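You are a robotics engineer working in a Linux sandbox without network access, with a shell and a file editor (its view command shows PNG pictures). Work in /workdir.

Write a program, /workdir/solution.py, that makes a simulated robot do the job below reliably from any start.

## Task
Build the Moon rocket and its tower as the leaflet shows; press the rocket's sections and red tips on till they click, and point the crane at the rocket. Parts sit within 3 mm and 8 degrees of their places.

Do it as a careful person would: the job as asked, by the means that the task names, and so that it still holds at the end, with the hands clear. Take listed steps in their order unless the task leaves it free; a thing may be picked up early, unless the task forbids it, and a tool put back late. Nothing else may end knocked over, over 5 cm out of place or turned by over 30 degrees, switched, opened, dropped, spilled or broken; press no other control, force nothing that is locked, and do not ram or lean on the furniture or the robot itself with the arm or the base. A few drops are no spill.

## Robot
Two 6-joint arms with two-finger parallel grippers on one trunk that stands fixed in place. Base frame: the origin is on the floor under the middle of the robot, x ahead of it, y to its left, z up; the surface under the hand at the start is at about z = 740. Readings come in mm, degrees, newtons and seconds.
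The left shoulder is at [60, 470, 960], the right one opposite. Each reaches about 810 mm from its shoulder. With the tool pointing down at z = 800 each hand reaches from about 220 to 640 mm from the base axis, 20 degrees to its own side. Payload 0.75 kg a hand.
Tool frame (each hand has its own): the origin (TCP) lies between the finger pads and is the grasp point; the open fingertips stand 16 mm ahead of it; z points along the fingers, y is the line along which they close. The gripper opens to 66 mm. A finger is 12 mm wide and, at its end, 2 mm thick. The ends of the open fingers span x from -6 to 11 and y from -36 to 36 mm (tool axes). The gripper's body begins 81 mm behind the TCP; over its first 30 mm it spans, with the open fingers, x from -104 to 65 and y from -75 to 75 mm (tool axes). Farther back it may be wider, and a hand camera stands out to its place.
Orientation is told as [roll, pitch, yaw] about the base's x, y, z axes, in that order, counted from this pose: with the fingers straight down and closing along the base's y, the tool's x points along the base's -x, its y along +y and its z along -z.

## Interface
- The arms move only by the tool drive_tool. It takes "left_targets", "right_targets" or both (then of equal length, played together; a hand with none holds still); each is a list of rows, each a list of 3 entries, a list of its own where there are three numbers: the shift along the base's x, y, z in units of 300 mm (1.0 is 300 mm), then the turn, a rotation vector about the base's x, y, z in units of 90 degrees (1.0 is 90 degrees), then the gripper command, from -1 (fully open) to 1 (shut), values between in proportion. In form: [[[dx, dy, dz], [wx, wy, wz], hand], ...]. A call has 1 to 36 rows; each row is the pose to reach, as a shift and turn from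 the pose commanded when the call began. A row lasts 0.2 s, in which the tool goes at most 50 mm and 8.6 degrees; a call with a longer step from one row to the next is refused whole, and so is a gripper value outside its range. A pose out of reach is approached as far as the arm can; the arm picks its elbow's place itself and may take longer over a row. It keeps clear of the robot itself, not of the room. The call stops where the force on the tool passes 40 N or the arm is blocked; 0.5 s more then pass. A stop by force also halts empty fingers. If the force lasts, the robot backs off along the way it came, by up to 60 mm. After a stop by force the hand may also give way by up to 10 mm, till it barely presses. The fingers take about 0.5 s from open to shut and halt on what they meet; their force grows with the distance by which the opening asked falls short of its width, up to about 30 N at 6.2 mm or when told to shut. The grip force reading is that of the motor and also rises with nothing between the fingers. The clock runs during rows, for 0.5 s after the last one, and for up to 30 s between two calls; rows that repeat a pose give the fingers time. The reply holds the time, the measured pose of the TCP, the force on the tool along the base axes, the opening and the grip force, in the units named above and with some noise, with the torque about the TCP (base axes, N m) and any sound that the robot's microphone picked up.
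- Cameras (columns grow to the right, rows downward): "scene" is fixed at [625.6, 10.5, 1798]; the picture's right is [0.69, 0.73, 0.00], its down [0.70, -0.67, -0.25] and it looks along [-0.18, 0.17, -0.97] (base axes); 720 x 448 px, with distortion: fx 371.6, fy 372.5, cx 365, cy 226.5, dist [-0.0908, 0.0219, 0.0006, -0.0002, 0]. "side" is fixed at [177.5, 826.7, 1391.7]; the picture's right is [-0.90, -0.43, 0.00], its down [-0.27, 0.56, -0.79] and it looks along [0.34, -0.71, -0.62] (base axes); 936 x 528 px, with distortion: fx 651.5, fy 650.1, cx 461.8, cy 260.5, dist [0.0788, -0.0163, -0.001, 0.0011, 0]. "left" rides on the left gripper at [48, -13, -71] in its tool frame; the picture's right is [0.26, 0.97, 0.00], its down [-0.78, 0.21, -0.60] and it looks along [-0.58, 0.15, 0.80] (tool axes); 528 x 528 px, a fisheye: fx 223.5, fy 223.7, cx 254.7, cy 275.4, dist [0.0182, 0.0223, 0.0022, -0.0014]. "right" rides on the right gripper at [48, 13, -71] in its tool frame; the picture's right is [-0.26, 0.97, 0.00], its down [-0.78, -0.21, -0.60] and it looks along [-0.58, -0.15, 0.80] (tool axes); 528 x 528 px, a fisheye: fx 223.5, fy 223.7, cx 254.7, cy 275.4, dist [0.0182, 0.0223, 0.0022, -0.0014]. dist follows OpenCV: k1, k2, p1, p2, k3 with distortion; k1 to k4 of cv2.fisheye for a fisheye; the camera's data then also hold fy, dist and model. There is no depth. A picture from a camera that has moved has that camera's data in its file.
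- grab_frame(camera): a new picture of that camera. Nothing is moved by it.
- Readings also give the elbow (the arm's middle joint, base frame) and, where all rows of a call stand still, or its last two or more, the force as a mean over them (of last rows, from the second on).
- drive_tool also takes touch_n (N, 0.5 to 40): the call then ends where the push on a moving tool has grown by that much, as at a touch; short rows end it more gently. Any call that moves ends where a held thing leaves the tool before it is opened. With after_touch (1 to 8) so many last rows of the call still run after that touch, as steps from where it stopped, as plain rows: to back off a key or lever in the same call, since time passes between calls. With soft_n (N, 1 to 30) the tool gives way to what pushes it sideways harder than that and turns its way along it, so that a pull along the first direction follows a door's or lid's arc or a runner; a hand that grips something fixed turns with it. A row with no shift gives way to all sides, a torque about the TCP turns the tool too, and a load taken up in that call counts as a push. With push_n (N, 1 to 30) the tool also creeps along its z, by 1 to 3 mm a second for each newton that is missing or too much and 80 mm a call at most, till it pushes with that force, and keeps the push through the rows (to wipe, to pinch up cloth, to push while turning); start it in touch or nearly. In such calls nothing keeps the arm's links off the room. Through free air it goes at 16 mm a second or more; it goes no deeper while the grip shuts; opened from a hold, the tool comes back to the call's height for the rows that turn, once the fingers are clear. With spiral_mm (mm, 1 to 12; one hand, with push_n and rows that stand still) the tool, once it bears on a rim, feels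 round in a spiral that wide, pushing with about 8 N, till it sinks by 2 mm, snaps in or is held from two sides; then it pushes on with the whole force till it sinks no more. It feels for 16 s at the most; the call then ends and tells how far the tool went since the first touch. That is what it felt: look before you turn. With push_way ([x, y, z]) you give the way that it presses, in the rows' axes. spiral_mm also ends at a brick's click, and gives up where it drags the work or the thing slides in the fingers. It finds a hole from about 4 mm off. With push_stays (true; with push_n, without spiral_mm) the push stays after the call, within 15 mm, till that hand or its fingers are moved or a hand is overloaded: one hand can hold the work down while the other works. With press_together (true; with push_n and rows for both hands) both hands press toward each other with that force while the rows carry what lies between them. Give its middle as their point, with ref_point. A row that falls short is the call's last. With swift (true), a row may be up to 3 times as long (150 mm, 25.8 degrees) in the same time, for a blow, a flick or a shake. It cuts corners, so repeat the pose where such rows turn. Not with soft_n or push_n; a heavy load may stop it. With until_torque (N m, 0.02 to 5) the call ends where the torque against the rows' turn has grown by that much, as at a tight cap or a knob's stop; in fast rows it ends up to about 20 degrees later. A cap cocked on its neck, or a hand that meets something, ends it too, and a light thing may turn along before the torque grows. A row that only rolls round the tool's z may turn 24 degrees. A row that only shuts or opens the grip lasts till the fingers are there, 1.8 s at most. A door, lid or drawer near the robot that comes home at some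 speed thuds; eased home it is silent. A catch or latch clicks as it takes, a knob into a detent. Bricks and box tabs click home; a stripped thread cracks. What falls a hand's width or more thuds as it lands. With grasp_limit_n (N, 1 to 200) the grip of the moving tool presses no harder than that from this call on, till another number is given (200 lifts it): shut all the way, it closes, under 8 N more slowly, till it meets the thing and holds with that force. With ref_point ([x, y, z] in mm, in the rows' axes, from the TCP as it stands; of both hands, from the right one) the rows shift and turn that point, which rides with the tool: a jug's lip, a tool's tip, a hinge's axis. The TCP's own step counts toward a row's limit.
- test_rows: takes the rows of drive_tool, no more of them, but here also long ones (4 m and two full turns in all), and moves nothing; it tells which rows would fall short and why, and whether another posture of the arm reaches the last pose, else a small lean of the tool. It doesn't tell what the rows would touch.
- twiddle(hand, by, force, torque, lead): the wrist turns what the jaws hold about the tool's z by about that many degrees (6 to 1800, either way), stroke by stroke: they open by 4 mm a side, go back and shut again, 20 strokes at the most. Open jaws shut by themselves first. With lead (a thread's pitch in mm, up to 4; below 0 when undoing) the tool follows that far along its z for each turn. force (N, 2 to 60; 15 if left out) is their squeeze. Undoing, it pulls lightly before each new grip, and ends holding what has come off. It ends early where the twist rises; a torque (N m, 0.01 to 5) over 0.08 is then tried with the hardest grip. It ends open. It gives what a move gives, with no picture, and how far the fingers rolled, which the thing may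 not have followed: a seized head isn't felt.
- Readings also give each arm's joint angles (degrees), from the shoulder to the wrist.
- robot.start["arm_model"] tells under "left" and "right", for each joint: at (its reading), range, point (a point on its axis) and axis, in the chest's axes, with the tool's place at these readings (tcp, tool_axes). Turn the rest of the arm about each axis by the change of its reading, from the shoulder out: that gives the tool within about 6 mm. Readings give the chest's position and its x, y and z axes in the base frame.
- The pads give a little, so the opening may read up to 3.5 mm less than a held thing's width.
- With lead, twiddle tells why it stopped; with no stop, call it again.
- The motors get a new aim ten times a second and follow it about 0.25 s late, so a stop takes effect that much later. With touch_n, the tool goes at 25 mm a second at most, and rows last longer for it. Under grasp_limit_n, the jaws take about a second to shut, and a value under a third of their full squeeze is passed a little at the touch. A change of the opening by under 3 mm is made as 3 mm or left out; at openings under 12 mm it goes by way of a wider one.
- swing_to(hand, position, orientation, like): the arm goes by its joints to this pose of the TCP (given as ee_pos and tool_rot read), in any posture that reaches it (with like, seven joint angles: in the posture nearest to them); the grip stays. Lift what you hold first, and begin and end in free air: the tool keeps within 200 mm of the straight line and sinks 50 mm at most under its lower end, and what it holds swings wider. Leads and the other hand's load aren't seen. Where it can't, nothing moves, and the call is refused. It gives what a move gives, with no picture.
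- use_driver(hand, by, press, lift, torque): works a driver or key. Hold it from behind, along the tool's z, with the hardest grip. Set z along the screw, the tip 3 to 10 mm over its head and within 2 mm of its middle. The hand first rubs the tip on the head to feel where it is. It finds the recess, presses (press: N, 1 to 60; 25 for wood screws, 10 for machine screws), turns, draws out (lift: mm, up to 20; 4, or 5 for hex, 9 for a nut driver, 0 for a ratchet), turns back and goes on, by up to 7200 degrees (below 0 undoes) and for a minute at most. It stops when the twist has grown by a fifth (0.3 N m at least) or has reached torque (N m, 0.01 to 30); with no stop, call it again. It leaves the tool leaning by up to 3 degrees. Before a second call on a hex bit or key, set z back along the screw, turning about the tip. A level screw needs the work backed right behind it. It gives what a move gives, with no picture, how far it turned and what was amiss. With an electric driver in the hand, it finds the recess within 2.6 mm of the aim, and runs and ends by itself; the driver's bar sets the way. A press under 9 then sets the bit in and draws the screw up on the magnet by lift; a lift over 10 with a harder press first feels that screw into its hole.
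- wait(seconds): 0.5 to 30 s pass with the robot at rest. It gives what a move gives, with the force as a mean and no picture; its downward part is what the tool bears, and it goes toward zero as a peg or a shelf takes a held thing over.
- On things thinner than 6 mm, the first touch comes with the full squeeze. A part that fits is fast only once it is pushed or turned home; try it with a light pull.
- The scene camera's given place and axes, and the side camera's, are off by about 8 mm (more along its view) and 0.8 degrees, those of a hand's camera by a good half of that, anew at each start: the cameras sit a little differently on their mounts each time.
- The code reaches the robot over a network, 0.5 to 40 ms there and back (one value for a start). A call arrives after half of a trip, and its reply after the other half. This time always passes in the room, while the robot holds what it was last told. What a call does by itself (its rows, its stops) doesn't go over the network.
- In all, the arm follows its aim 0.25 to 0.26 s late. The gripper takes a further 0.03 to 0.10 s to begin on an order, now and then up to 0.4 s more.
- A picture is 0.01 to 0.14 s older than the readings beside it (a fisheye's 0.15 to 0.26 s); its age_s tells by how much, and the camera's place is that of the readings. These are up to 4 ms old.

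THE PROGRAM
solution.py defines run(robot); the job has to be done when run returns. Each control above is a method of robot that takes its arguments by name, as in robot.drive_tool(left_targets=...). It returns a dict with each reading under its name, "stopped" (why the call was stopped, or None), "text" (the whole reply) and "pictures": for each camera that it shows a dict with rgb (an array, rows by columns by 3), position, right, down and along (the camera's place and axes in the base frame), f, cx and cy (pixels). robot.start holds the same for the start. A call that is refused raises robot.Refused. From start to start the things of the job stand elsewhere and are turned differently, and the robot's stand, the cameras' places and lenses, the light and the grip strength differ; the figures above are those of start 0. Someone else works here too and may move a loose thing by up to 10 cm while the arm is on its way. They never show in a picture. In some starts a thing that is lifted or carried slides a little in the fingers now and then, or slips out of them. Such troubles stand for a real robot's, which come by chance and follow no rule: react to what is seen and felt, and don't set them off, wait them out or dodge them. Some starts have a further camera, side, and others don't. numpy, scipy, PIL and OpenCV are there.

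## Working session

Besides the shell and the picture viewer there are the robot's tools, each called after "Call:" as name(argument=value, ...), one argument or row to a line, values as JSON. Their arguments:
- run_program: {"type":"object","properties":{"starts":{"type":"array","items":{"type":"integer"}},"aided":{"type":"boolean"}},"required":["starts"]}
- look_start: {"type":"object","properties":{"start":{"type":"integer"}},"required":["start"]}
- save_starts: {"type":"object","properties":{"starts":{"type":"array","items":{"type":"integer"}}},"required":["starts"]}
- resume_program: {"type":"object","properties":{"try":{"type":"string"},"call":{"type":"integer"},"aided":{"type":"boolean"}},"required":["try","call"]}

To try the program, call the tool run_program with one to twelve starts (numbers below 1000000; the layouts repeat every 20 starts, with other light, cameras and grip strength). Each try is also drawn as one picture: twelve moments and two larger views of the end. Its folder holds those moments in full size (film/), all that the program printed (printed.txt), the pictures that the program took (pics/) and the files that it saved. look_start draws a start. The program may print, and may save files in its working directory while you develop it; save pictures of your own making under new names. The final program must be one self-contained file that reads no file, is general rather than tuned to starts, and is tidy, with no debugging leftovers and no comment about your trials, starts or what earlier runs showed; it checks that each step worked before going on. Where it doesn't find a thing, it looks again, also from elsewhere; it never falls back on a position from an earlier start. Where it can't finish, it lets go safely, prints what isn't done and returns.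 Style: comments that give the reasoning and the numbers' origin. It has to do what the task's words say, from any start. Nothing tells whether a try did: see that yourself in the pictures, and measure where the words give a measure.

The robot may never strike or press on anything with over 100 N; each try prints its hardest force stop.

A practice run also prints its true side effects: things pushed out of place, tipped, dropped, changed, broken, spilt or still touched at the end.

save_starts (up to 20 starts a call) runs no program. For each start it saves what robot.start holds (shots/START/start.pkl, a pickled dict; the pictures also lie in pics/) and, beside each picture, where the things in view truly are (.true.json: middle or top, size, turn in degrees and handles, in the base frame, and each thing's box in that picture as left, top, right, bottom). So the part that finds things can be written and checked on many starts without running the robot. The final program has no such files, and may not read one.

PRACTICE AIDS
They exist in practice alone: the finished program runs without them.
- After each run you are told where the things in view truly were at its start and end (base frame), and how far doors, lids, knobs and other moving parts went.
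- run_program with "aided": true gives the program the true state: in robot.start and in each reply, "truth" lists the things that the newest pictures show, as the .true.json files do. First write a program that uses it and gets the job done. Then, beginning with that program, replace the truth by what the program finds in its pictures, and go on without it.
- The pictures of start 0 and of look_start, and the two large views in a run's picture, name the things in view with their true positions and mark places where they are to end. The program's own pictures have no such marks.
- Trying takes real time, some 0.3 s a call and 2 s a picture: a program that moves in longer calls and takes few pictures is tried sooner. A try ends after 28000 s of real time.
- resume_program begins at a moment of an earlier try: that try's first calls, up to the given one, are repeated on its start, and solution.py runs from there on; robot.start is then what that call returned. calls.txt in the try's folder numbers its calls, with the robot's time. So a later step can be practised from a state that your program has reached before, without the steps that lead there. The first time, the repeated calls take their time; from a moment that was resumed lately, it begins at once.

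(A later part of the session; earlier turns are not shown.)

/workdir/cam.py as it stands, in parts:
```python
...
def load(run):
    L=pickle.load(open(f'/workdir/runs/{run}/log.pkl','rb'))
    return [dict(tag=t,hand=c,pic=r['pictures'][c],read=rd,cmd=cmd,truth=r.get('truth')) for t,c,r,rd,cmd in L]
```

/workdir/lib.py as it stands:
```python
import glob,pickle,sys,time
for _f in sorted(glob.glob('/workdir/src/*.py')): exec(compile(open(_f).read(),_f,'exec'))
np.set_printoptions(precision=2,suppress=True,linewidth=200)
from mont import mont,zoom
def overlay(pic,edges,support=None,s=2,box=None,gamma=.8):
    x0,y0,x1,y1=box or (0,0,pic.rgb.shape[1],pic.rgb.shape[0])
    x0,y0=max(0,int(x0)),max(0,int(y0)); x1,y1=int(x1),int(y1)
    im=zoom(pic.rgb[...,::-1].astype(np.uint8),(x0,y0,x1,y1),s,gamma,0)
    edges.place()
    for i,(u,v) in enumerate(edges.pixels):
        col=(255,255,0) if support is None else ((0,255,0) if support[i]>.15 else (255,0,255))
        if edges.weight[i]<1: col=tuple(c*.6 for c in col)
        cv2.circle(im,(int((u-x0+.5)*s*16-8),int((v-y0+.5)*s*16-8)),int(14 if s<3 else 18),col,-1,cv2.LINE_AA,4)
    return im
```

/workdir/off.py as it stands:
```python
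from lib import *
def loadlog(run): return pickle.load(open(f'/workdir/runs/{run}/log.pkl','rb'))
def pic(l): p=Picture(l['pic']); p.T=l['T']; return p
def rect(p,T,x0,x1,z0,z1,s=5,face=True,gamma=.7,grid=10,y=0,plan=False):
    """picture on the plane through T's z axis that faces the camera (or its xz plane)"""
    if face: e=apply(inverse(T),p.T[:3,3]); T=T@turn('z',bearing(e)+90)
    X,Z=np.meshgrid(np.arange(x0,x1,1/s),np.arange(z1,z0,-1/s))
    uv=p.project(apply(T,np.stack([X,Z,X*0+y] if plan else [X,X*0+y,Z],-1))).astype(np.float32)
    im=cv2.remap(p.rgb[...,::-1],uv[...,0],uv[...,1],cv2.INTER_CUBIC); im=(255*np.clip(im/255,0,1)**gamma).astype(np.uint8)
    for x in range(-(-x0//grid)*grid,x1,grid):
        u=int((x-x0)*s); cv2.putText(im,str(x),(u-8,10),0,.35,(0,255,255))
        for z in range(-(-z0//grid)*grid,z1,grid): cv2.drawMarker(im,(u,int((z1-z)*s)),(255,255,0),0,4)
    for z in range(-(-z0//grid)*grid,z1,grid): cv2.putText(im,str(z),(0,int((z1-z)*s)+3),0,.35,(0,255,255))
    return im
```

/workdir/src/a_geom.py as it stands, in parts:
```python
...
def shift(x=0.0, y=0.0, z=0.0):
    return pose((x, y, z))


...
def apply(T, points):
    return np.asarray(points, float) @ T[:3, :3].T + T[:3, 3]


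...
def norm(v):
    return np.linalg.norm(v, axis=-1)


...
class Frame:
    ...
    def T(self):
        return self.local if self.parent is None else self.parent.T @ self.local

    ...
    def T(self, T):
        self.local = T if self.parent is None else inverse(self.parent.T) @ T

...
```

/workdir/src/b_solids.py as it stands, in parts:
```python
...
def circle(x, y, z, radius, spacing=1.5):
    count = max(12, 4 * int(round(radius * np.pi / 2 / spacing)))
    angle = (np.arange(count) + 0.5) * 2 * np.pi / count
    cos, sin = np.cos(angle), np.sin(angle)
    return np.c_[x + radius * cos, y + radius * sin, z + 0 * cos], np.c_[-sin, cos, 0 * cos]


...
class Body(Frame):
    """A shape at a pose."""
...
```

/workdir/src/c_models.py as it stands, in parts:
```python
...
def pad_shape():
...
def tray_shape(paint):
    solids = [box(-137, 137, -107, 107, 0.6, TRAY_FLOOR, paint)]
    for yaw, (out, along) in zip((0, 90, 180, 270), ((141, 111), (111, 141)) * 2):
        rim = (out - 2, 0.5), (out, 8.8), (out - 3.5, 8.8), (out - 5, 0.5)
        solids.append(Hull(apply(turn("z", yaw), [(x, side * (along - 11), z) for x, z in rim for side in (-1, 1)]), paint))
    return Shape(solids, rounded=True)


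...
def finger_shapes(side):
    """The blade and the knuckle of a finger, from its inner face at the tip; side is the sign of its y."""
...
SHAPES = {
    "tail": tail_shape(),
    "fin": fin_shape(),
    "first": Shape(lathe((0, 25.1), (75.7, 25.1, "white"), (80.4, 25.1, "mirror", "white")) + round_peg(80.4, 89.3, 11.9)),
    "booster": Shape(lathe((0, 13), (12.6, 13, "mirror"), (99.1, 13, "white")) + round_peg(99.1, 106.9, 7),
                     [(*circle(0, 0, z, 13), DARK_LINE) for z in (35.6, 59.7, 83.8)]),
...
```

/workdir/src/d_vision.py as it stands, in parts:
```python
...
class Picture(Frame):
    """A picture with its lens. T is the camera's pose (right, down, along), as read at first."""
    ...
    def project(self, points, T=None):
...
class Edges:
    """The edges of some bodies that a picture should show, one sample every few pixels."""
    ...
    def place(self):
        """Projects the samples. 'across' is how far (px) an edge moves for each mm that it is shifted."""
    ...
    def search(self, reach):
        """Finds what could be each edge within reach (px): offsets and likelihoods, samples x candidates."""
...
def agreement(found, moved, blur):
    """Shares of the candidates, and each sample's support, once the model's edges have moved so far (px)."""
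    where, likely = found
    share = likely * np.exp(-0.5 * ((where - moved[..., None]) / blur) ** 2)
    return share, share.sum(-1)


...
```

```bash
cd /workdir; cat >> off.py <<'EOF'
import json
def loadrun(run):
    """log entries with their pictures (matched by the camera's position, in order)"""
    L=pickle.load(open(f'/workdir/runs/{run}/log.pkl','rb'))
    J=[(f,json.load(open(f))) for f in sorted(glob.glob(f'/workdir/runs/{run}/pics/*.json'),key=lambda f:int(f.split('/')[-1].split('_')[0])) if not f.endswith('true.json')]
    J=[(f,j) for f,j in J if 'position' in j and ('left' in f.split('/')[-1] or 'right' in f.split('/')[-1])]; k=0
    for l in L:
        for i in list(range(k,len(J)))+list(range(k)):
            if norm(np.array(J[i][1]['position'])-l['pic']['position'])<.06: l['file']=J[i][0][:-5]+'.png'; k=i; break
        else: l['file']=None
    return L
def getpic(l):
    p=Picture({**l['pic'],'rgb':cv2.imread(l['file'])[...,::-1]}); p.T=l['T']; return p
def shape_of(n): return SHAPES[n] if n in SHAPES else pad_shape() if n=='pad' else tray_shape(n)
def scene_of(l):
    B=[Body(n,shape_of(n),T) for n,T,h in l['bodies']]
    F=[Body('finger',s,l['tool']@shift(0,side*l['width']/2,0)) for side in (-1,1) for s in finger_shapes(side)]
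    return B,F
def at(L,call): return min(L,key=lambda l:abs(l['call']-call))
def crop(p,E,body,sup=None,size=420,m=25,plain=False):
    px=p.project(apply(body.T,np.vstack([s.corners for s in body.shape.solids]))); c=(px.min(0)+px.max(0))/2; r=int((px.max(0)-px.min(0)).max()/2+m)
    x0,y0=int(np.clip(c[0]-r,0,max(0,528-2*r))),int(np.clip(c[1]-r,0,max(0,528-2*r))); s=size/(2*r)
    im=cv2.resize((255*(p.rgb[y0:y0+2*r,x0:x0+2*r,::-1]/255)**.8).astype(np.uint8),(size,size),interpolation=cv2.INTER_CUBIC)
    if E is not None and not plain:
        E.place()
        for i,(u,v) in enumerate(E.pixels):
            col=(255,255,0) if sup is None else ((0,255,0) if sup[i]>.15 else (255,0,255))
            if E.weight[i]<1: col=tuple(c*.6 for c in col)
            cv2.circle(im,(int((u-x0+.5)*s*16-8),int((v-y0+.5)*s*16-8)),20,col,-1,cv2.LINE_AA,4)
    return im
def grid(ims,n,f='v/a.png'):
    ims=list(ims); ims+=[ims[0]*0]*(-len(ims)%n)
    cv2.imwrite('/workdir/'+f,np.vstack([np.hstack(ims[i:i+n]) for i in range(0,len(ims),n)]))
EOF
sed -n 44,124p runs/012_start2/log.txt | cut -c1-230; sed -n 445,452p runs/012_start2/log.txt | cut -c1-230
```

```text
  42    89 TAKE fin [319. 292. 744.] lean 0 left tilt 0 grip [ 4.  0. 25.] to fin
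  43    95  travel left [318.7 286.  824.2] [ 3.  -1.6  4.3 -0.4 -0.8 -0.3] q [-36.  10. 127.   0.  42.  58.] lead [-0.  -0.8 -0.2 -0.1 -0.2 -0.1] cpu 0.2
  44    95   look fixed 0.76/484 pad 0.68/260 arm [ 0.7  2.4  0.2 -0.2  0.3 -0.2] | fin 0.60/51 [ 1.3 -0.6  0.   0.   0.  -0. ]  cpu 0.1
  45    97   move [-0.1  0.3 -0.7 -0.2  0.   0.3]  F [ 0.4 -0.5  1.5]
  46    97   look fixed 0.75/467 pad 0.68/259 arm [ 0.6  1.2  0.1 -0.1  0.1 -0. ] | fin 0.55/72 [0.1 0.5 0.  0.  0.  0.2]  cpu 0.1
  47    99   move [-0.4 -1.1 -0.8  0.3 -0.2 -0.2]  F [ 0.  -0.1  1.9]
  48    99   look fixed 0.72/426 pad 0.64/250 arm [ 0.5  0.3 -0.1 -0.   0.1 -0.1] | fin 0.39/119 [ 0.1 -0.4  0.   0.   0.  -0.1]  cpu 0.1
  49   100   grip 0 -> 2.9 32.3 [-0.7 -0.9 -0.2 -0.2 -0.  -0. ]
  50   102   move [-0.2 -0.7 -0.   0.  -0.1 -0.1] part [-112.8  214.8   -0.     0.2   -0.2  -94.1] F [ 0.1 -0.1 -3. ]
  51   102   look fixed 1.00/91 pad 0.00/0 arm [ 0.3  0.3 -0.2  0.   0.1 -0.1] | fin 0.43/81 [-0.6  0.1 -0.4  0.2 -0.3  0.2] part [-112.4  214.6    0.1   -0.2   -0.1  -94.3] cpu 0.1
  51   102  MOUNT
  52   108  travel left [439.2  76.  853.7] [-2.   1.  -4.5  0.4  0.4 -0.2] q [-46.  46.  58.  -0.  76. -46.] lead [-0.1 -1.1 -0.8  0.2  0.1 -0.4] cpu 0.1
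  53   108   look fixed 0.95/1189 pad 0.97/1049 arm [ 0.4  0.7  0.5 -0.3  0.2 -0. ] | fin 0.49/80 [ 0.   0.1  1.1 -0.1  0.3  0.1] | tail 0.87/352 [ 0.5 -0.2 -0.3  0.   0.   0. ] part [-1.9  1.4 54.6  0.2  0.9 -0.3] cpu 0.2
  54   110   move [ 0.7 -0.9  0.8  0.1  0.2  0.2] part [ 0.6 -0.9 39.   0.1  0.2  0.2] F [0.2 0.7 1. ]
  55   110   look fixed 0.94/1188 pad 0.95/1055 arm [ 0.1  0.2  0.3  0.  -0.   0. ] | fin 0.46/78 [-0.1 -0.  -0.1 -0.  -0.1  0. ] | tail 0.88/373 [ 0.  -0.  -0.1  0.   0.  -0. ] part [ 0.8 -0.7 39.4  0.2  0.1  0.2] cpu 0.2
  56   111   move [ 0.1  0.4 -3.4  0.1 -0.3  0.2] part [ 0.2  0.4 34.3  0.1 -0.3  0.2] F [ 6.5 -6.1 -0.7]
  57   112   move [-1.   0.7 -0.8  0.2  0.   0.1] part [-1.   0.8 36.9  0.2  0.   0.1] F [ 0.4 -0.5 -2. ]
  58   113   move [ 0.1  0.8 -0.6 -0.   0.2 -0. ] part [ 0.   0.7 37.1 -0.   0.2 -0. ] F [-2.   0.5 -1.1]
  59   115   move [ 1.3 -1.2  4.8 -0.4 -0.5  0.2] part [ 1.6 -1.4 32.  -0.4 -0.5  0.2] F [ 0.9 -0.5  5. ]
  60   117     pressing part [ 0.   0.2 27.5  0.1 -0.2  0.3] F [-1.6  2.6  2.3] w 2.9
  61   118   pressed [4, 7] part [-0.2  0.8 27.   0.3 -0.2  0.4] F [-2.3  3.2 -0.7]
  62   121   move [-0.  -0.5  0.7  0.2 -0.1  0.1] part [ 0.  -0.3  0.7  0.2 -0.1  0.1] F [-2.1  1.9  0.7]
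  63   123     pressing part [-0.   0.4 -2.   0.3 -0.2  0.1] F [ 3.1 -3.8  7.5] w 2.9
  64   125   pressed [5, 10, 16] part [-0.   0.5 -1.9  0.3 -0.2 -0. ] F [-0.7 -0.3 -0.6]
  65   126   grip 19.8 -> 19.8 0.0 [ 0.2  0.2 -0.   0.1 -0.1  0. ]
  66   129   move [ 0.   0.7 -2.   0.1 -0.   0. ]  F [ 0.6  0.  -2.8]
  67   129   look fixed 0.92/1604 pad 0.95/1049 arm [-0.1  0.1  0.  -0.2  0.1  0.1] | fin 0.73/28 [ 0.1 -0.5 -0.8  0.4 -0.8  0. ]  cpu 0.2
  67   129 TAKE fin [277. 294. 744.] lean 0 left tilt 0 grip [ 4.  0. 25.] to fin
  68   135  travel left [276.7 288.  824.2] [ 3.6 -3.4  4.1 -0.5 -1.1 -0.1] q [-41.   5. 134.   1.  39.  53.] lead [-0.  -0.9 -0.4 -0.1  0.3  0.1] cpu 0.1
  69   135   look fixed 0.81/385 pad 0.75/187 arm [ 0.2  0.8 -0.2  0.2  0.1  0.2] | fin 0.61/48 [ 0.5 -1.4  0.   0.   0.   0.6]  cpu 0.1
  70   137   move [-0.4  0.3  0.4  0.2  0.3  0.2]  F [ 0.1 -0.9  1.7]
  71   137   look fixed 0.75/372 pad 0.67/180 arm [ 0.5 -0.7  0.   0.1  0.2  0. ] | fin 0.49/65 [-0.1 -1.4  0.   0.   0.  -0.3]  cpu 0.1
  72   139   move [ 0.8 -0.4  1.   0.  -0.1 -0.3]  F [ 1.3 -0.7  2.4]
  73   139   look fixed 0.72/342 pad 0.63/152 arm [ 0.1  0.3 -0.1 -0.   0.1 -0. ] | fin 0.50/98 [ 0.2 -0.   0.   0.   0.   0.1]  cpu 0.1
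  74   140   grip 0 -> 2.9 32.1 [-0.8 -1.3 -0.4 -0.2 -0.1 -0.4]
  75   142   move [ 0.1 -0.3  1.5 -0.  -0.4 -0.3] part [-113.   255.5    1.9   -0.    -0.5   -4.4] F [ 0.3  0.6 -2.7]
  76   142   look fixed 0.81/99 pad 0.00/0 arm [-0.7  0.1 -0.2  0.   0.2 -0.3] | fin 0.45/79 [-1.2 -0.1 -0.6  0.3 -0.2  0.3] part [-113.8  254.5    2.3   -0.1   -0.1   -5. ] cpu 0.1
  76   142  MOUNT
  77   147  travel left [391.1  29.1 854.7] [-0.8  3.4 -6.7  0.5  0.6 -0.2] q [-53.  47.  57.  -0.  76.  36.] lead [ 0.1 -1.1 -0.9 -0.1 -0.1  0.1] cpu 0.1
  78   147   look fixed 0.94/1030 pad 0.96/1007 arm [ 0.8  0.6  0.4 -0.1 -0.2 -0.1] | fin 0.62/76 [-0.3  0.1  1.   0.2 -0.3  0.1] | tail 0.80/356 [-0.2  0.1 -0.1  0.   0.  -0. ] part [-0.2  4.1 52.   0.1  0.7 -0.3] cpu 0.2
  79   149   move [ 1.  -0.4 -0.  -0.1  0.1 -0.2] part [ 0.9 -0.5 38.2 -0.1  0.1 -0.2] F [-1.3  0.4  1.5]
  80   149   look fixed 0.93/1025 pad 0.96/998 arm [ 0.6  0.4  0.1 -0.1  0.  -0. ] | fin 0.61/77 [ 0.   0.   0.   0.   0.  -0.2] | tail 0.78/391 [-0.   0.  -0.1  0.   0.  -0. ] part [ 1.6 -0.1 38.3 -0.2  0.1 -0.1] cpu 0.2
  81   150   move [ 0.4 -0.3 -0.9 -0.  -0.1  0.1] part [ 0.4 -0.4 36.8 -0.  -0.1  0.1] F [ 2.7 -1.9 -1.9]
  82   152   move [ 0.5 -0.8  1.7 -0.3 -0.3  0.2] part [ 0.6 -0.9 28.9 -0.3 -0.3  0.2] F [ 1.2 -0.1  1.5]
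  83   155   move [ 0.1 -1.7  2.3 -0.4 -0.1 -0. ] part [ 0.1 -1.9  2.2 -0.4 -0.1 -0. ] F [-0.1 -1.3  2.1]
  84   157     pressing part [-0.9 -0.7 -1.1 -0.2  0.1 -0. ] F [-1.3  3.8  4.1] w 2.9
  85   158   pressed [5, 10, 16] part [-0.1 -1.5 -1.4 -0.4 -0.  -0. ] F [ 1.8 -2.1  0.5]
  86   160   grip 19.8 -> 19.8 0.0 [-0.5 -0.3 -0.1 -0.1  0.1  0.1]
  87   162   move [-0.3  0.  -2.6  0.   0.2  0. ]  F [ 1.7 -3.3 -2.2]
  88   162   look fixed 0.89/1549 pad 0.95/1072 arm [ 0.4  0.5  0.1 -0.  -0.1  0. ] | fin 0.61/40 [-0.2  0.5 -0.1 -0.2 -0.3 -0. ]  cpu 0.2
  88   162 TAKE fin [323. 387. 744.] lean 0 left tilt 0 grip [ 4.  0. 25.] to fin
  90   172  travel left [322.9 385.  824.2] [ 3.2 -1.5  4.4 -0.3 -0.8  0.3] q [ -18.    4.  136.   -0.   39. -105.] lead [ 0.1 -0.7 -0.5  0.   0.1  0.2] cpu 0.2
  91   172   look fixed 0.89/101 pad 0.00/0 arm [-0.8  0.5 -0.   0.1  0.3 -0.3] | fin 0.62/58 [ 1.3  2.2  0.   0.   0.  -0. ]  cpu 0.1
  92   174   move [ 0.7  0.1 -0.5 -0.1 -0.  -0.2]  F [ 1.2 -0.9  2.5]
  93   174   look fixed 0.93/97 pad 0.00/0 arm [ 0.1  0.7  0.1  0.1  0.1 -0.1] | fin 0.43/78 [0.2 0.2 0.  0.  0.  0. ]  cpu 0.1
  94   176   move [ 0.7  0.3  0.5 -0.1 -0.  -0.1]  F [0.8 1.4 2.4]
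  95   176   look fixed 0.97/96 pad 0.00/0 arm [ 0.   0.4 -0.3  0.   0.  -0.2] | fin 0.36/139 [ 0.   0.   0.   0.   0.  -0.2]  cpu 0.1
  96   177   grip 0 -> 2.9 32.3 [-1.5  0.4 -0.9  0.   0.3  0.1]
  97   179   move [ 1.4 -0.4  1.7  0.  -0.  -0. ] part [-65.2 271.5   2.3   0.4  -0.1 176. ] F [-0.2 -0.3 -3.6]
  98   179   look fixed 0.98/91 pad 0.00/0 arm [ 0.9 -0.3 -0.4  0.  -0.1 -0. ] | fin 0.56/56 [-0.  -0.1  0.2  0.1 -1.5  0.4] part [-64.2 271.2   1.7   0.1  -2.4 175.6] cpu 0.1
  98   179  MOUNT
 100   189  travel left [390.1 117.8 854.2] [-1.7  0.6 -4.4  0.8  0.3  0.7] q [-48.  34.  81.   1.  66.  40.] lead [ 0.  -1.2 -0.4 -0.  -0.2  0.3] cpu 0.2
 101   189   look fixed 0.89/580 pad 0.90/456 arm [ 1.   0.9  0.3 -0.2  0.1 -0.4] | fin 0.46/57 [-0.6  0.1  1.5  0.3 -0.3  0.2] | tail 0.91/36 [-0.1 -0.   0.   0.   0.  -0. ] part [-1.3  1.9 53.6  0.2  0.7  0.3] cpu 0.1
 102   190   move [ 0.5 -0.3  0.9 -0.  -0.1 -0. ] part [ 0.6 -0.3 39.2 -0.  -0.1 -0. ] F [ 0.   0.4 -0.1]
 103   190   look fixed 0.87/560 pad 0.91/444 arm [ 0.6 -0.1  0.2 -0.1  0.  -0.1] | fin 0.45/59 [-0.1 -0.   0.3  0.2  0.1 -0. ] | tail 0.93/28 [-0.1  0.3  0.   0.   0.   0. ] part [ 1.3 -0.1 39.1 -0.   0.1 -0. ] cpu 0.2
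 104   191   move [ 0.  -0.1 -1.3 -0.1 -0.  -0. ] part [ 0.  -0.1 36.4 -0.1 -0.  -0. ] F [ 3.1 -3.2 -0.6]
 105   193   move [-1.1 -0.6  0.7 -0.2 -0.2 -0.1] part [-1.  -0.7 27.9 -0.2 -0.2 -0.1] F [-0.8 -0.1  0.6]
 106   196   move [-0.5 -0.8  0.9 -0.4 -0.   0.1] part [-0.4 -1.   0.9 -0.4 -0.   0.1] F [-0.4 -0.9  1.8]
 107   198     pressing part [-0.6 -1.4 -1.2 -0.5 -0.2  0.1] F [-0.4  0.9  4.2] w 2.9
 108   200   pressed [5, 10, 16] part [-0.8 -1.3 -1.1 -0.4 -0.1  0.1] F [-1.2  0.3  1. ]
 109   201   grip 19.8 -> 19.8 0.1 [ 1.   0.2 -0.7 -0.1 -0.3 -0.1]
 110   204   move [-1.1  1.1 -1.4  0.2  0.2 -0. ]  F [ 0.1 -0.6 -3.3]
 111   204   look fixed 0.78/896 pad 0.87/539 arm [ 0.2  0.3  0.   0.1  0.1 -0.3] | fin 0.54/66 [ 0.6  0.8 -0.2  0.5 -0.9 -0. ]  cpu 0.2
 111   204 TAKE fin [282. 389. 744.] lean 0 left tilt -12 grip [ 4.  0. 25.] to fin
 112   208  travel left [281.6 381.8 824.2] [ 2.6 -2.1  2.5 -0.9 -0.8  0.4] q [-31.   2. 140.  15.  43.  51.] lead [-0.1 -0.5 -0.5  0.3  0.4 -0.1] cpu 0.1
 113   208   look fixed 0.73/503 pad 0.73/200 arm [ 1.3  2.2  0.6 -0.1  0.3 -0.2] | fin 0.30/48 [0.2 0.8 0.  0.  0.  0.9]  cpu 0.2
          MISHAP the fin isn't where it was
 113   208 TAKE fin [282. 389. 744.] lean 0 left tilt -12 grip [ 4.  0. 25.] to fin
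 114   210  travel left [281.6 381.8 824.2] [-0.5  0.2 -0.6  0.4  0.3 -0.2] q [-32.   3. 140.  16.  43.  50.] lead [-0.  -0.8 -0.4  0.2  0.1 -0.1] cpu 0.0
 115   210   look fixed 0.58/483 pad 0.67/187 arm [ 0.3  1.1 -0.4 -0.1  0.1 -0.1] | fin 0.29/45 [-0.1 -1.9  0.   0.   0.   0.2]  cpu 0.1
          MISHAP the fin isn't where it was
 412   722 TAKE crane [ 395. -282.  744.] lean 0 right tilt 0 grip [ 0.  0. 19.] to [ 293.7 -144.2  744. ]
 413   730  travel right [ 396.6 -283.2  820.8] [ 4.2  2.5  4.5  1.  -1.3 -0.2] q [ 27.  21. 110.   3.  50.  68.] lead [-0.1 -1.  -0.3  0.1  0.2 -0.3] cpu 0.3
 414   730   look fixed 0.84/151 pad 0.00/0 arm [-0.6 -1.2 -2.6 -0.1  0.3 -0. ] | crane 0.32/124 [-3.8  2.1  0.   0.   0.  -0.4]  cpu 0.1
          MISHAP the crane isn't where it was
 414   730 TAKE crane [ 395. -282.  744.] lean 0 right tilt 0 grip [ 0.  0. 19.] to [ 293.7 -144.2  744. ]
 415   733  travel right [ 396.6 -283.2  820.8] [-1.8 -1.4 -1.  -0.1  0.4  0.1] q [ 28.  21. 110.   3.  51.  69.] lead [ 0.  -1.  -0.4 -0.   0.1 -0. ] cpu 0.0
 416   733   look fixed 0.88/140 pad 0.00/0 arm [ 0.1  0.2 -0.2 -0.   0.  -0.1] | crane 0.25/129 [-3.9  1.8  0.   0.   0.  -0.5]  cpu 0.1
          MISHAP the crane isn't where it was
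```

```bash
cd /workdir; cat > t.py <<'EOF'
from off import *
L=loadrun('012_start2'); ims=[]
for call,name in ((44,'fin'),(46,'fin'),(48,'fin'),(53,'fin'),(113,'fin'),(414,'crane')):
    l=at(L,call); p=getpic(l); B,F=scene_of(l)
    b=min([x for x in B if x.name==name],key=lambda x:norm(x.T[:3,3]-l['tool'][:3,3]))
    E=Edges(p,B+F,[b]); sup=agreement(E.search(3),0*E.weight,.7)[1]
    ims+=[crop(p,E,b,sup,plain=True,size=320),crop(p,E,b,sup,size=320)]
grid(ims,4)
EOF
python t.py
```

```text
(no output)
```

View /workdir/v/a.png

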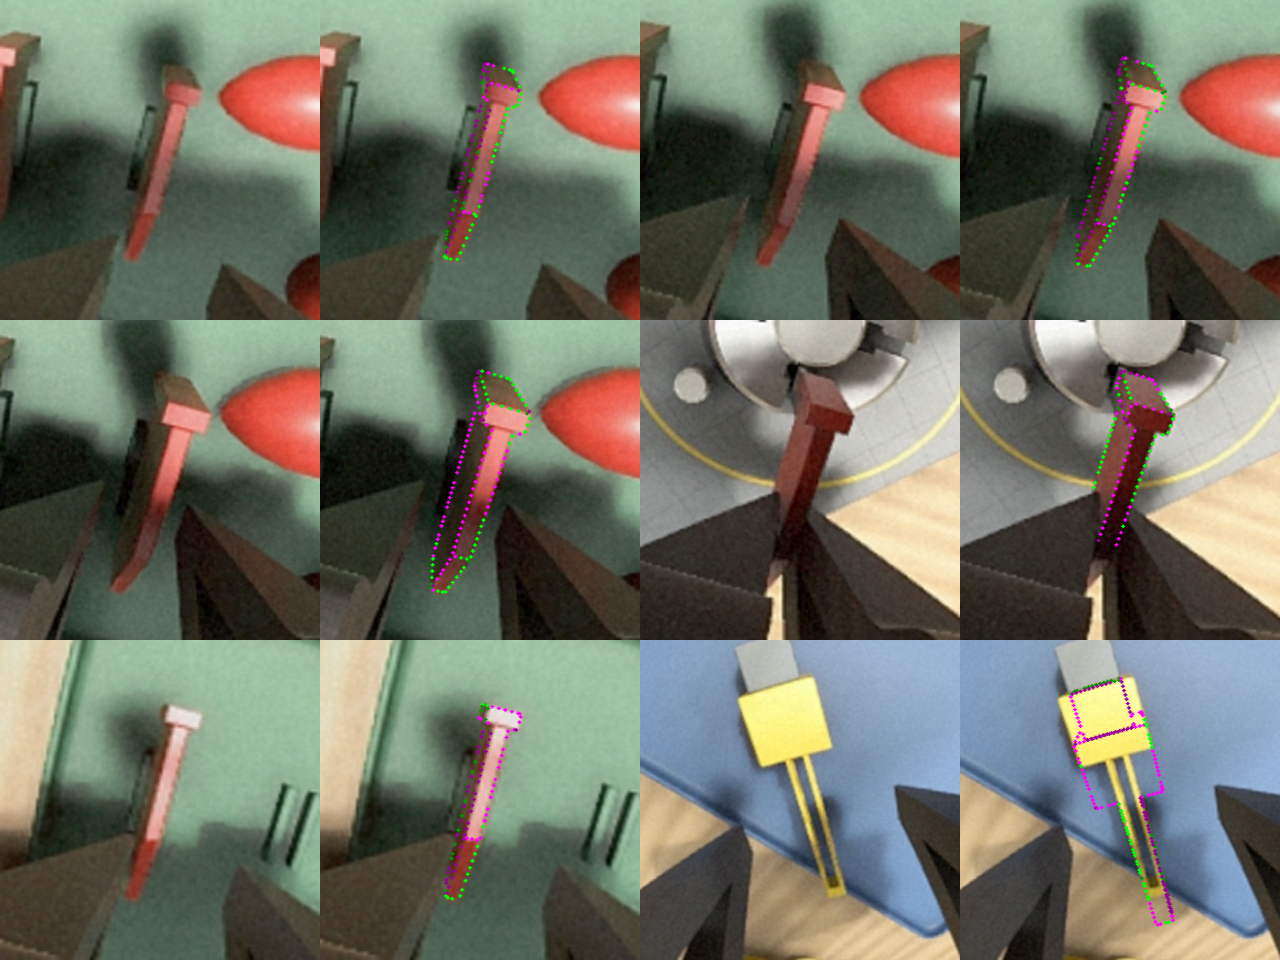

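```bash
cd /workdir; cat runs/012_start5/printed.txt; grep -n "TAKE\|MISHAP\|!!" runs/012_start5/log.txt | cut -c1-170; tail -14 runs/012_start5/log.txt | cut -c1-220
```

```text
the fingers landed on the fin
the fin isn't where it was
the tip isn't in the fingers
22:  22    57 TAKE tail [435. 301. 744.] lean 0 left tilt 24 grip [ 0.  0. 23.] to tail section
50:  48    98 TAKE fin [370. 287. 744.] lean 0 left tilt 24 grip [ 4.  0. 25.] to fin
87:  85   166    !! {'push_n': 8, 'push_way': [0, 0, -1], 'spiral_mm': 4} ['the left tool went since the first touch: [-5.6, 4.6, -31.3]', 'stopped in row 9 (left hand): 
96:  94   188 TAKE fin [331. 191. 744.] lean 0 right tilt 49 grip [ 4.  0. 25.] to fin
106:          MISHAP the fingers landed on the fin
107: 104   208 TAKE fin [331.5 190.4 744. ] lean 0 right tilt 49 grip [ 4.  0. 25.] to fin
116:          MISHAP the fin isn't where it was
118: 114   229 TAKE first [527. 304. 744.] lean 0 left tilt 34 grip [ 0.  0. 60.] to first stage
143: 139   270    !!  ['heard: snap']
149: 143   276 TAKE booster [535. 170. 744.] lean 0 left tilt 24 grip [ 0.  0. 80.] to booster
171: 163   308 TAKE booster [533. 230. 744.] lean 0 left tilt 0 grip [ 0.  0. 80.] to [316.8  20.1 740. ]
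192: 184   349 TAKE booster [318.5  21.5 740. ] lean 0 right tilt 12 grip [ 0.  0. 80.] to booster
222: 213   400 TAKE tip [443.1 166.8 744. ] lean 0 left tilt 34 grip [ 0.  0. 13.] to red tip
241: 233   438    !!  ['heard: snap']
247: 237   443 TAKE tip [441.1 226.8 744. ] lean 0 left tilt 43 grip [ 0.  0. 13.] to red tip
256: 247   464    !!  ['heard: crash']
258:          MISHAP the tip isn't in the fingers
 236   443   move [ 0.1  1.  -5.6  0.7  0.4 -0.1]  F [-0.2 -0.3 -3.1]
 237   443   look fixed 0.90/1254 pad 0.95/762 arm [ 0.3  0.5 -0.6 -0.1  0.1 -0. ] | tip 0.96/78 [ 2.   2.4 -3.6  0.2  0.6 -0. ]  cpu 0.2
 237   443 TAKE tip [441.1 226.8 744. ] lean 0 left tilt 43 grip [ 0.  0. 13.] to red tip
 239   456  travel left [441.1 224.2 825.5] [ 0.4 -2.1 11.   2.6  0.9 -0.7] q [ -45.   51.   63.   27.   99. -140.] lead [ 0.4 -2.2  3.8 -0.8 -4.5 -1.7] cpu 0.5
 240   456   look fixed 0.95/131 pad 0.00/0 arm [-2.6  1.7 -0.6 -0.1  0.5 -0. ] | tip 1.00/118 [ 0.8 -1.7  0.   0.   0.   0. ]  cpu 0.1
 241   458   move [-0.6 -0.9 -1.6 -0.2 -0.1  0.6]  F [ 1.2 -1.7  1.1]
 242   458   look fixed 0.81/105 pad 0.00/0 arm [-1.7 -0.8 -0.  -0.2  0.2  0.1] | tip 1.00/111 [-1.2  0.2  0.   0.   0.   0. ]  cpu 0.1
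 243   461   move [ 1.2 -1.1  2.7 -0.7 -0.2  0.3]  F [-2.9  3.   1.8]
 244   461   look fixed 0.98/46 pad 0.00/0 arm [-1.1 -1.  -1.1 -0.2  0.2  0. ] | tip 0.98/90 [-0.3  0.   0.   0.   0.   0. ]  cpu 0.1
 245   462   move [ 0.5 -0.4  2.8 -0.4 -0.3  0.4]  F [-2.1  2.   1.8]
 246   463   move [-0.1  1.2  0.8  0.1  0.   0.2]  F [-4.2  4.7  1.6]
 247   464    !!  ['heard: crash']
 247   464   grip 0 -> 18.1 32.6 [ 5.8  3.3  5.   0.6 -1.1 -0. ]
          MISHAP the tip isn't in the fingers
```

View /workdir/runs/012_start5/film.png

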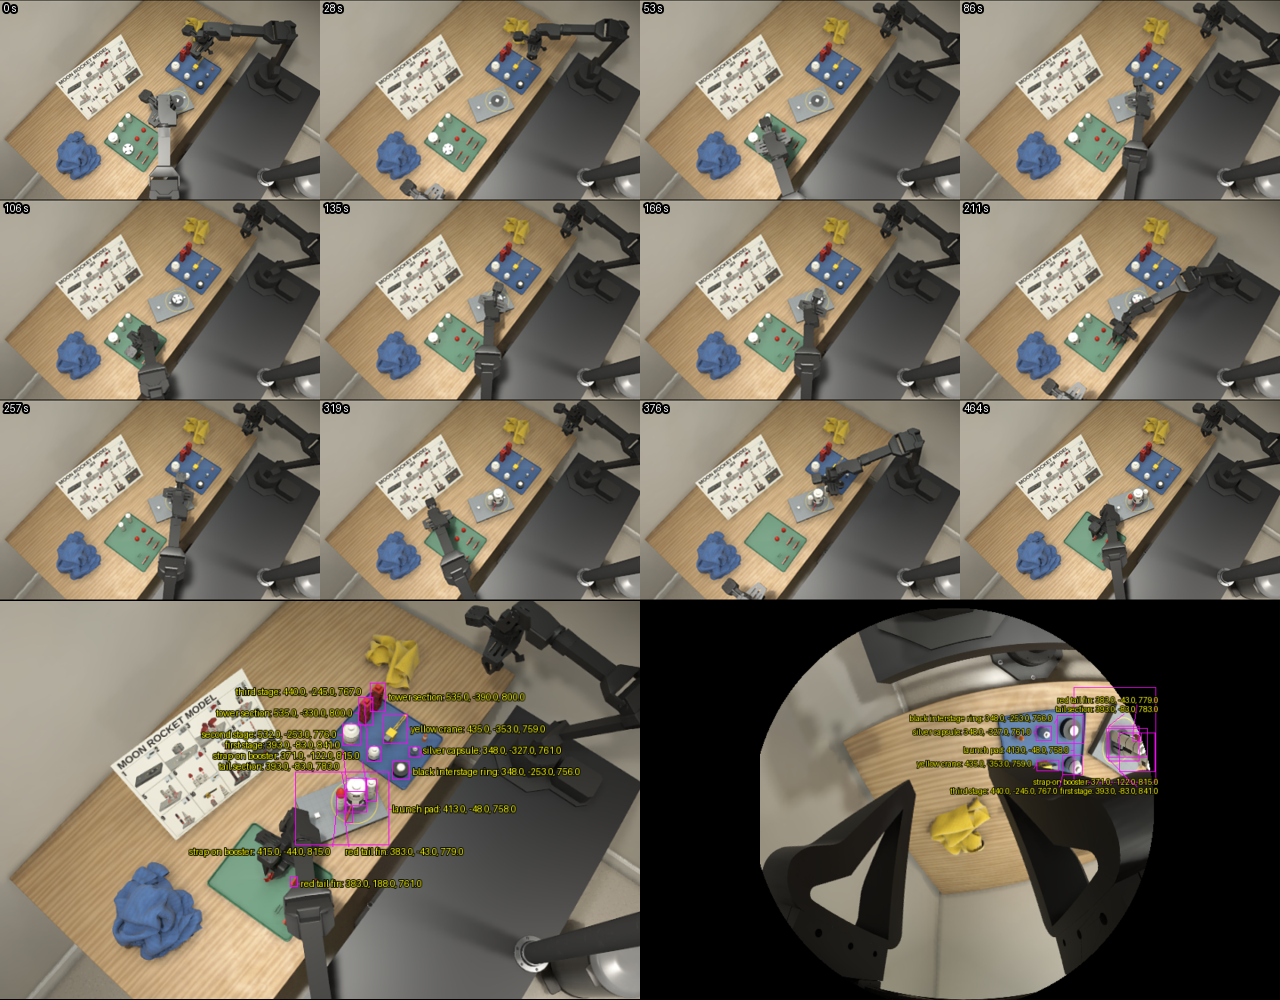

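```bash
cd /workdir; cat > t.py <<'EOF'
from off import *
L=loadrun('012_start5'); ims=[]
for call,name in ((240,'tip'),(242,'tip'),(244,'tip'),(220,'tip')):
    l=at(L,call); p=getpic(l); B,F=scene_of(l)
    E=Edges(p,B+F,B+F); sup=agreement(E.search(3),0*E.weight,.7)[1]
    ims+=[cv2.resize(overlay(p,E,sup,2),(600,600),interpolation=cv2.INTER_AREA)]
grid(ims,2)
EOF
python t.py; sed -n 222,232p runs/012_start5/log.txt | cut -c1-200; ls runs/012_start5/; ls runs/012_start5/film; sed -n 236,250p runs/012_start5/calls.txt
```

```text
 213   400 TAKE tip [443.1 166.8 744. ] lean 0 left tilt 34 grip [ 0.  0. 13.] to red tip
 215   409  travel left [442.3 165.3 825.5] [  1.5  13.4 -11.    4.1   3.1  -0.2] q [ -50.   47.   73.   30.   80. -121.] lead [ 0.8 -1.6  3.  -0.5 -3.9 -1.3] cpu 0.2
 216   409   look fixed 0.91/217 pad 0.00/0 arm [ 0.6  0.2 -1.1 -0.2  0.1 -0.2] | tip 0.79/117 [-2.3  0.1  0.   0.   0.   0. ]  cpu 0.1
 217   411   move [ 0.7  2.3 -0.1  0.2 -0.2  0.8]  F [ 3.5 -4.4 -1.1]
 218   411   look fixed 0.87/218 pad 0.00/0 arm [ 1.  -0.6 -0.6 -0.1  0.2  0.2] | tip 0.77/117 [ 0.7 -0.6  0.   0.   0.  -0. ]  cpu 0.1
 219   414   move [ 1.2  0.   1.4 -0.4 -0.4  0.3]  F [ 1.6 -0.6  1.4]
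 220   414   look fixed 0.81/162 pad 0.00/0 arm [-0.2 -1.7 -0.3  0.1  0.1  0.2] | tip 0.90/106 [ 0.1  0.5  0.   0.   0.  -0. ]  cpu 0.1
 221   415   move [-0.4 -0.7  0.3 -0.1 -0.2 -0.1]  F [ 3.6 -4.7  4.1]
 222   416   grip 0 -> 24.8 33.0 [-0.7  1.   0.3  0.2  0.2  0.1]
 223   418   move [-1.4  1.2 -1.9  0.2  0.3  0.1] part [  23.4  214.1 -101.     0.4   -0.2  152.1] F [ 3.3 -4.9 -3.7]
 224   418   look fixed 0.17/168 pad 0.00/0 arm [ 0.  -0.3 -0.3  0.   0.   0.1] | tip 0.74/100 [0. 0. 0. 0. 0. 0.] part [  23.4  213.8 -101.3    0.5   -0.2  152.2] cpu 0.1
calls.txt
film
film.png
log.pkl
log.txt
pics
printed.txt
solution.py
00_0s.png
01_28s.png
02_53s.png
03_86s.png
04_106s.png
05_135s.png
06_166s.png
07_211s.png
08_257s.png
09_319s.png
10_376s.png
11_464s.png
236 443.4 s drive_tool
237 443.4 s grab_frame
238 452.3 s drive_tool
239 456.0 s drive_tool
240 456.1 s grab_frame
241 458.0 s drive_tool
242 458.1 s grab_frame
243 460.6 s drive_tool
244 460.7 s grab_frame
245 461.9 s drive_tool
246 462.8 s drive_tool
247 464.1 s drive_tool
```

View /workdir/v/a.png

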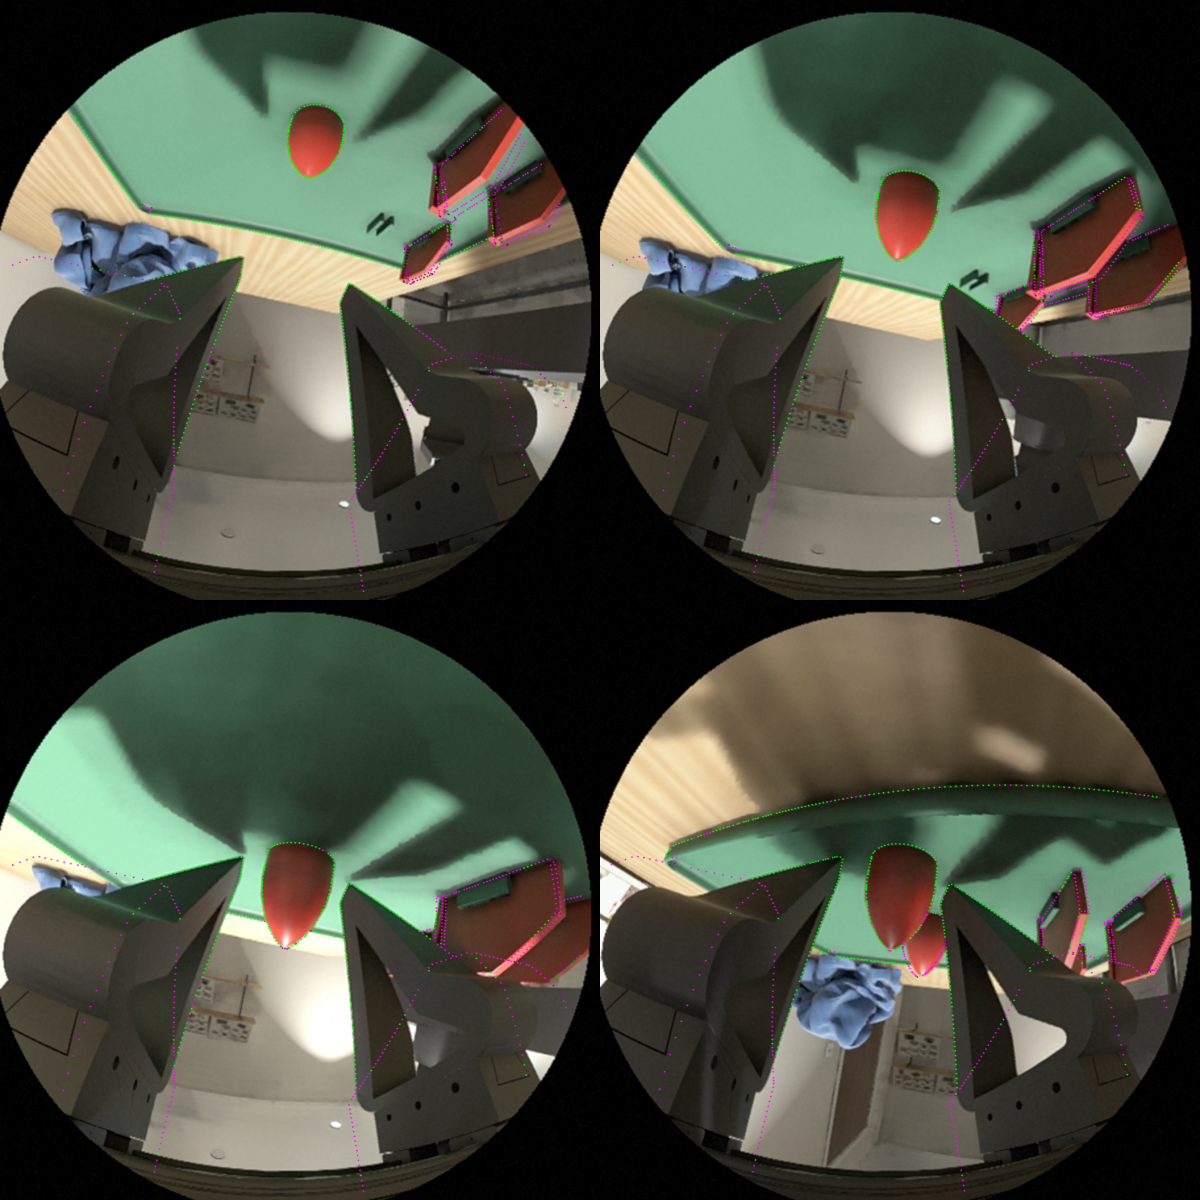

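```bash
cd /workdir; sed -n 232,237p runs/012_start5/log.txt | cut -c1-200; grep "travel left" runs/012_start5/log.txt | cut -c1-170; cat > solution.py <<'EOF'
def run(robot):
    print(robot.start['text'])
    for c in ('left','side','scene'):
        try: robot.grab_frame(camera=c)
        except Exception as e: print(e)
    r=robot.drive_tool(left_targets=[[[0,0,k*5/300],[0,0,0],1] for k in range(1,8)]); print(r['text'])
    robot.grab_frame(camera='left')
EOF
```

```text
 224   418   look fixed 0.17/168 pad 0.00/0 arm [ 0.  -0.3 -0.3  0.   0.   0.1] | tip 0.74/100 [0. 0. 0. 0. 0. 0.] part [  23.4  213.8 -101.3    0.5   -0.2  152.2] cpu 0.1
 224   418  MOUNT
 226   429  travel left [415.6 -43.6 915.7] [10.5  3.5  3.6 -2.2 -0.9  3.2] q [-48.  39.  66. -31.  47.  54.] lead [-0.1 -0.6  0.5  0.8  0.1 -0.2] cpu 0.4
 227   429   look fixed 0.91/1075 pad 0.95/666 arm [-0.2 -1.9 -0.3  0.   0.1  0.1] | tip 0.78/95 [-2.5  0.3  1.2 -0.6 -2.4  0.4] | booster 0.82/237 [-0.5 -0.  -0.8  0.   0.  -0. ] part [10.9 -2.7 37.5
 228   432   move [ 0.4  2.7 -2.   0.3  0.2  0. ] part [0.3 2.8 9.8 0.3 0.2 0. ] F [-5.   4.6 -0.4]
 229   432   look fixed 0.90/1049 pad 0.94/786 arm [ 0.3 -0.2 -0.6 -0.1  0.   0.2] | tip 0.75/94 [ 0.1 -0.2 -0.1  0.3 -0.3 -0.2] | booster 0.76/171 [ 0.2  0.  -0.2  0.   0.   0. ] part [ 0.4  2.7  9.6
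   3     8  travel left [ 280.  520. 1040.] [ 1.8  0.5  2.4  0.3 -0.8  0. ] q [ 13. -25. 118.   0.  86.  13.] lead [ 0.1 -0.5 -0.2 -0.1 -0.1  0.1] cpu 0.1
  15    44  travel left [346.7  48.3 970. ] [-2.6 -1.1 -6.   0.3  0.6 -0.2] q [-56.  25.  74.  -0.  72.   0.] lead [ 0.3 -1.  -0.5  0.2  0.1  0.1] cpu 0.2
  17    48  travel left [347.   48.5 940. ] [ 1.9  0.9  0.4  0.2 -0.  -0. ] q [-62.  20.  91.  19.  50. -50.] lead [ 0.  -1.  -0.3  0.3 -0.1 -0.3] cpu 0.1
  19    53  travel left [368.7 284.6 960. ] [-0.3  0.8  2.1 -0.1 -0.5  0.7] q [-31.   2. 107.  -2.  68.   0.] lead [ 0.  -0.6 -0.4  0.1 -0.   0.3] cpu 0.1
  21    57  travel left [368.2 283.8 940. ] [ 0.2 -0.5 -1.8  0.2  0.  -0.3] q [-27.  -1. 116. -10.  55.  48.] lead [-0.1 -1.  -0.3  0.  -0.1 -0.3] cpu 0.1
  23    65  travel left [434.5 300.7 834.1] [ 0.3 -1.4  0.3 -0.3 -0.3 -0.2] q [-35.  19. 116.  34.  39. -93.] lead [ 0.1 -0.7 -0.6 -0.1  0.3 -0. ] cpu 0.2
  33    79  travel left [393.5 -83.7 827. ] [-2.7  2.  -3.6  0.7  0.4  0.3] q [-61.  53.  53.   7.  50. -21.] lead [ 0.2 -1.3 -0.9 -0.1 -0.2  0.3] cpu 0.1
  49   106  travel left [370.2 282.4 824.2] [ 2.5 -2.8  3.4 -1.1 -0.9 -0.2] q [ -40.   25.  106.   17.   64. -143.] lead [-0.1 -0.8 -0.4  0.2  0.4 -0. ] cpu 0.3
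  59   122  travel left [381.5 -38.3 854.2] [-3.3  3.9 -4.7  1.   0.3  0.1] q [-55.  40.  72. -13.  43.  26.] lead [-0.  -1.1 -0.8 -0.4 -0.1  0.3] cpu 0.2
  94   188  travel left [ 280.  520. 1040.] [ 2.4 -4.7 15.4  1.  -2.3  0.3] q [ 11. -28. 119.  -1.  85.  11.] lead [ 1.5  0.5  1.9 -0.2 -1.3  1.4] cpu 0.2
 116   238  travel left [527.8 305.5 880.3] [ -0.7   9.1 -10.2  -1.5   2.4   1.2] q [ -5.  42.  70. -36.  83. 120.] lead [-0.1 -1.2  2.   1.3 -2.4  0.8] cpu 0.2
 128   257  travel left [394.3 -79.6 895.6] [-0.8 -2.2  7.5 -0.8 -2.8 -1. ] q [-59.  40.  67.  -2.  35.   3.] lead [ 0.4 -0.7  0.7 -0.9 -0.3  0.4] cpu 0.7
 144   282  travel left [534.6 170.4 897.9] [-0.1 -1.9  8.9 -0.9 -0.9  0. ] q [-30.  28.  84.  -9.  42.  17.] lead [ 0.1 -0.   0.1 -0.4  0.5  0.7] cpu 0.2
 153   295  travel left [419.4 -35.6 887.8] [ 2.3 -3.8  2.3 -0.9  0.8 -0.7] q [-49.  47.  53. -20.  61.  47.] lead [-0.1 -0.9  1.3  0.8 -0.4 -0.1] cpu 0.2
 164   314  travel left [534.8 229.1 897.9] [ 0.7 -3.4  9.7  0.5 -1.7 -0.5] q [-27.  37.  64.  -1.  76.   1.] lead [ 0.4 -0.5  1.3 -0.6 -0.5  0.5] cpu 0.2
 173   327  travel left [316.9  19.5 849.9] [ 2.1  0.8  2.7 -0.4 -0.2 -0.4] q [-60.  38.  73.  -2.  67.   0.] lead [ 0.4  0.   0.3 -0.7 -0.1  0.4] cpu 0.2
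 184   349  travel left [ 280.  520. 1040.] [ 2.2 -7.6 10.9 -0.  -1.9 -0.5] q [ 12. -28. 119.  -2.  85.  13.] lead [ 1.8  0.9  1.5 -0.2 -0.9  1.7] cpu 0.2
 215   409  travel left [442.3 165.3 825.5] [  1.5  13.4 -11.    4.1   3.1  -0.2] q [ -50.   47.   73.   30.   80. -121.] lead [ 0.8 -1.6  3.  -0.5 -3.9 -1.3] cpu 0.2
 226   429  travel left [415.6 -43.6 915.7] [10.5  3.5  3.6 -2.2 -0.9  3.2] q [-48.  39.  66. -31.  47.  54.] lead [-0.1 -0.6  0.5  0.8  0.1 -0.2] cpu 0.4
 239   456  travel left [441.1 224.2 825.5] [ 0.4 -2.1 11.   2.6  0.9 -0.7] q [ -45.   51.   63.   27.   99. -140.] lead [ 0.4 -2.2  3.8 -0.8 -4.5 -1.7] cpu 0.5
```

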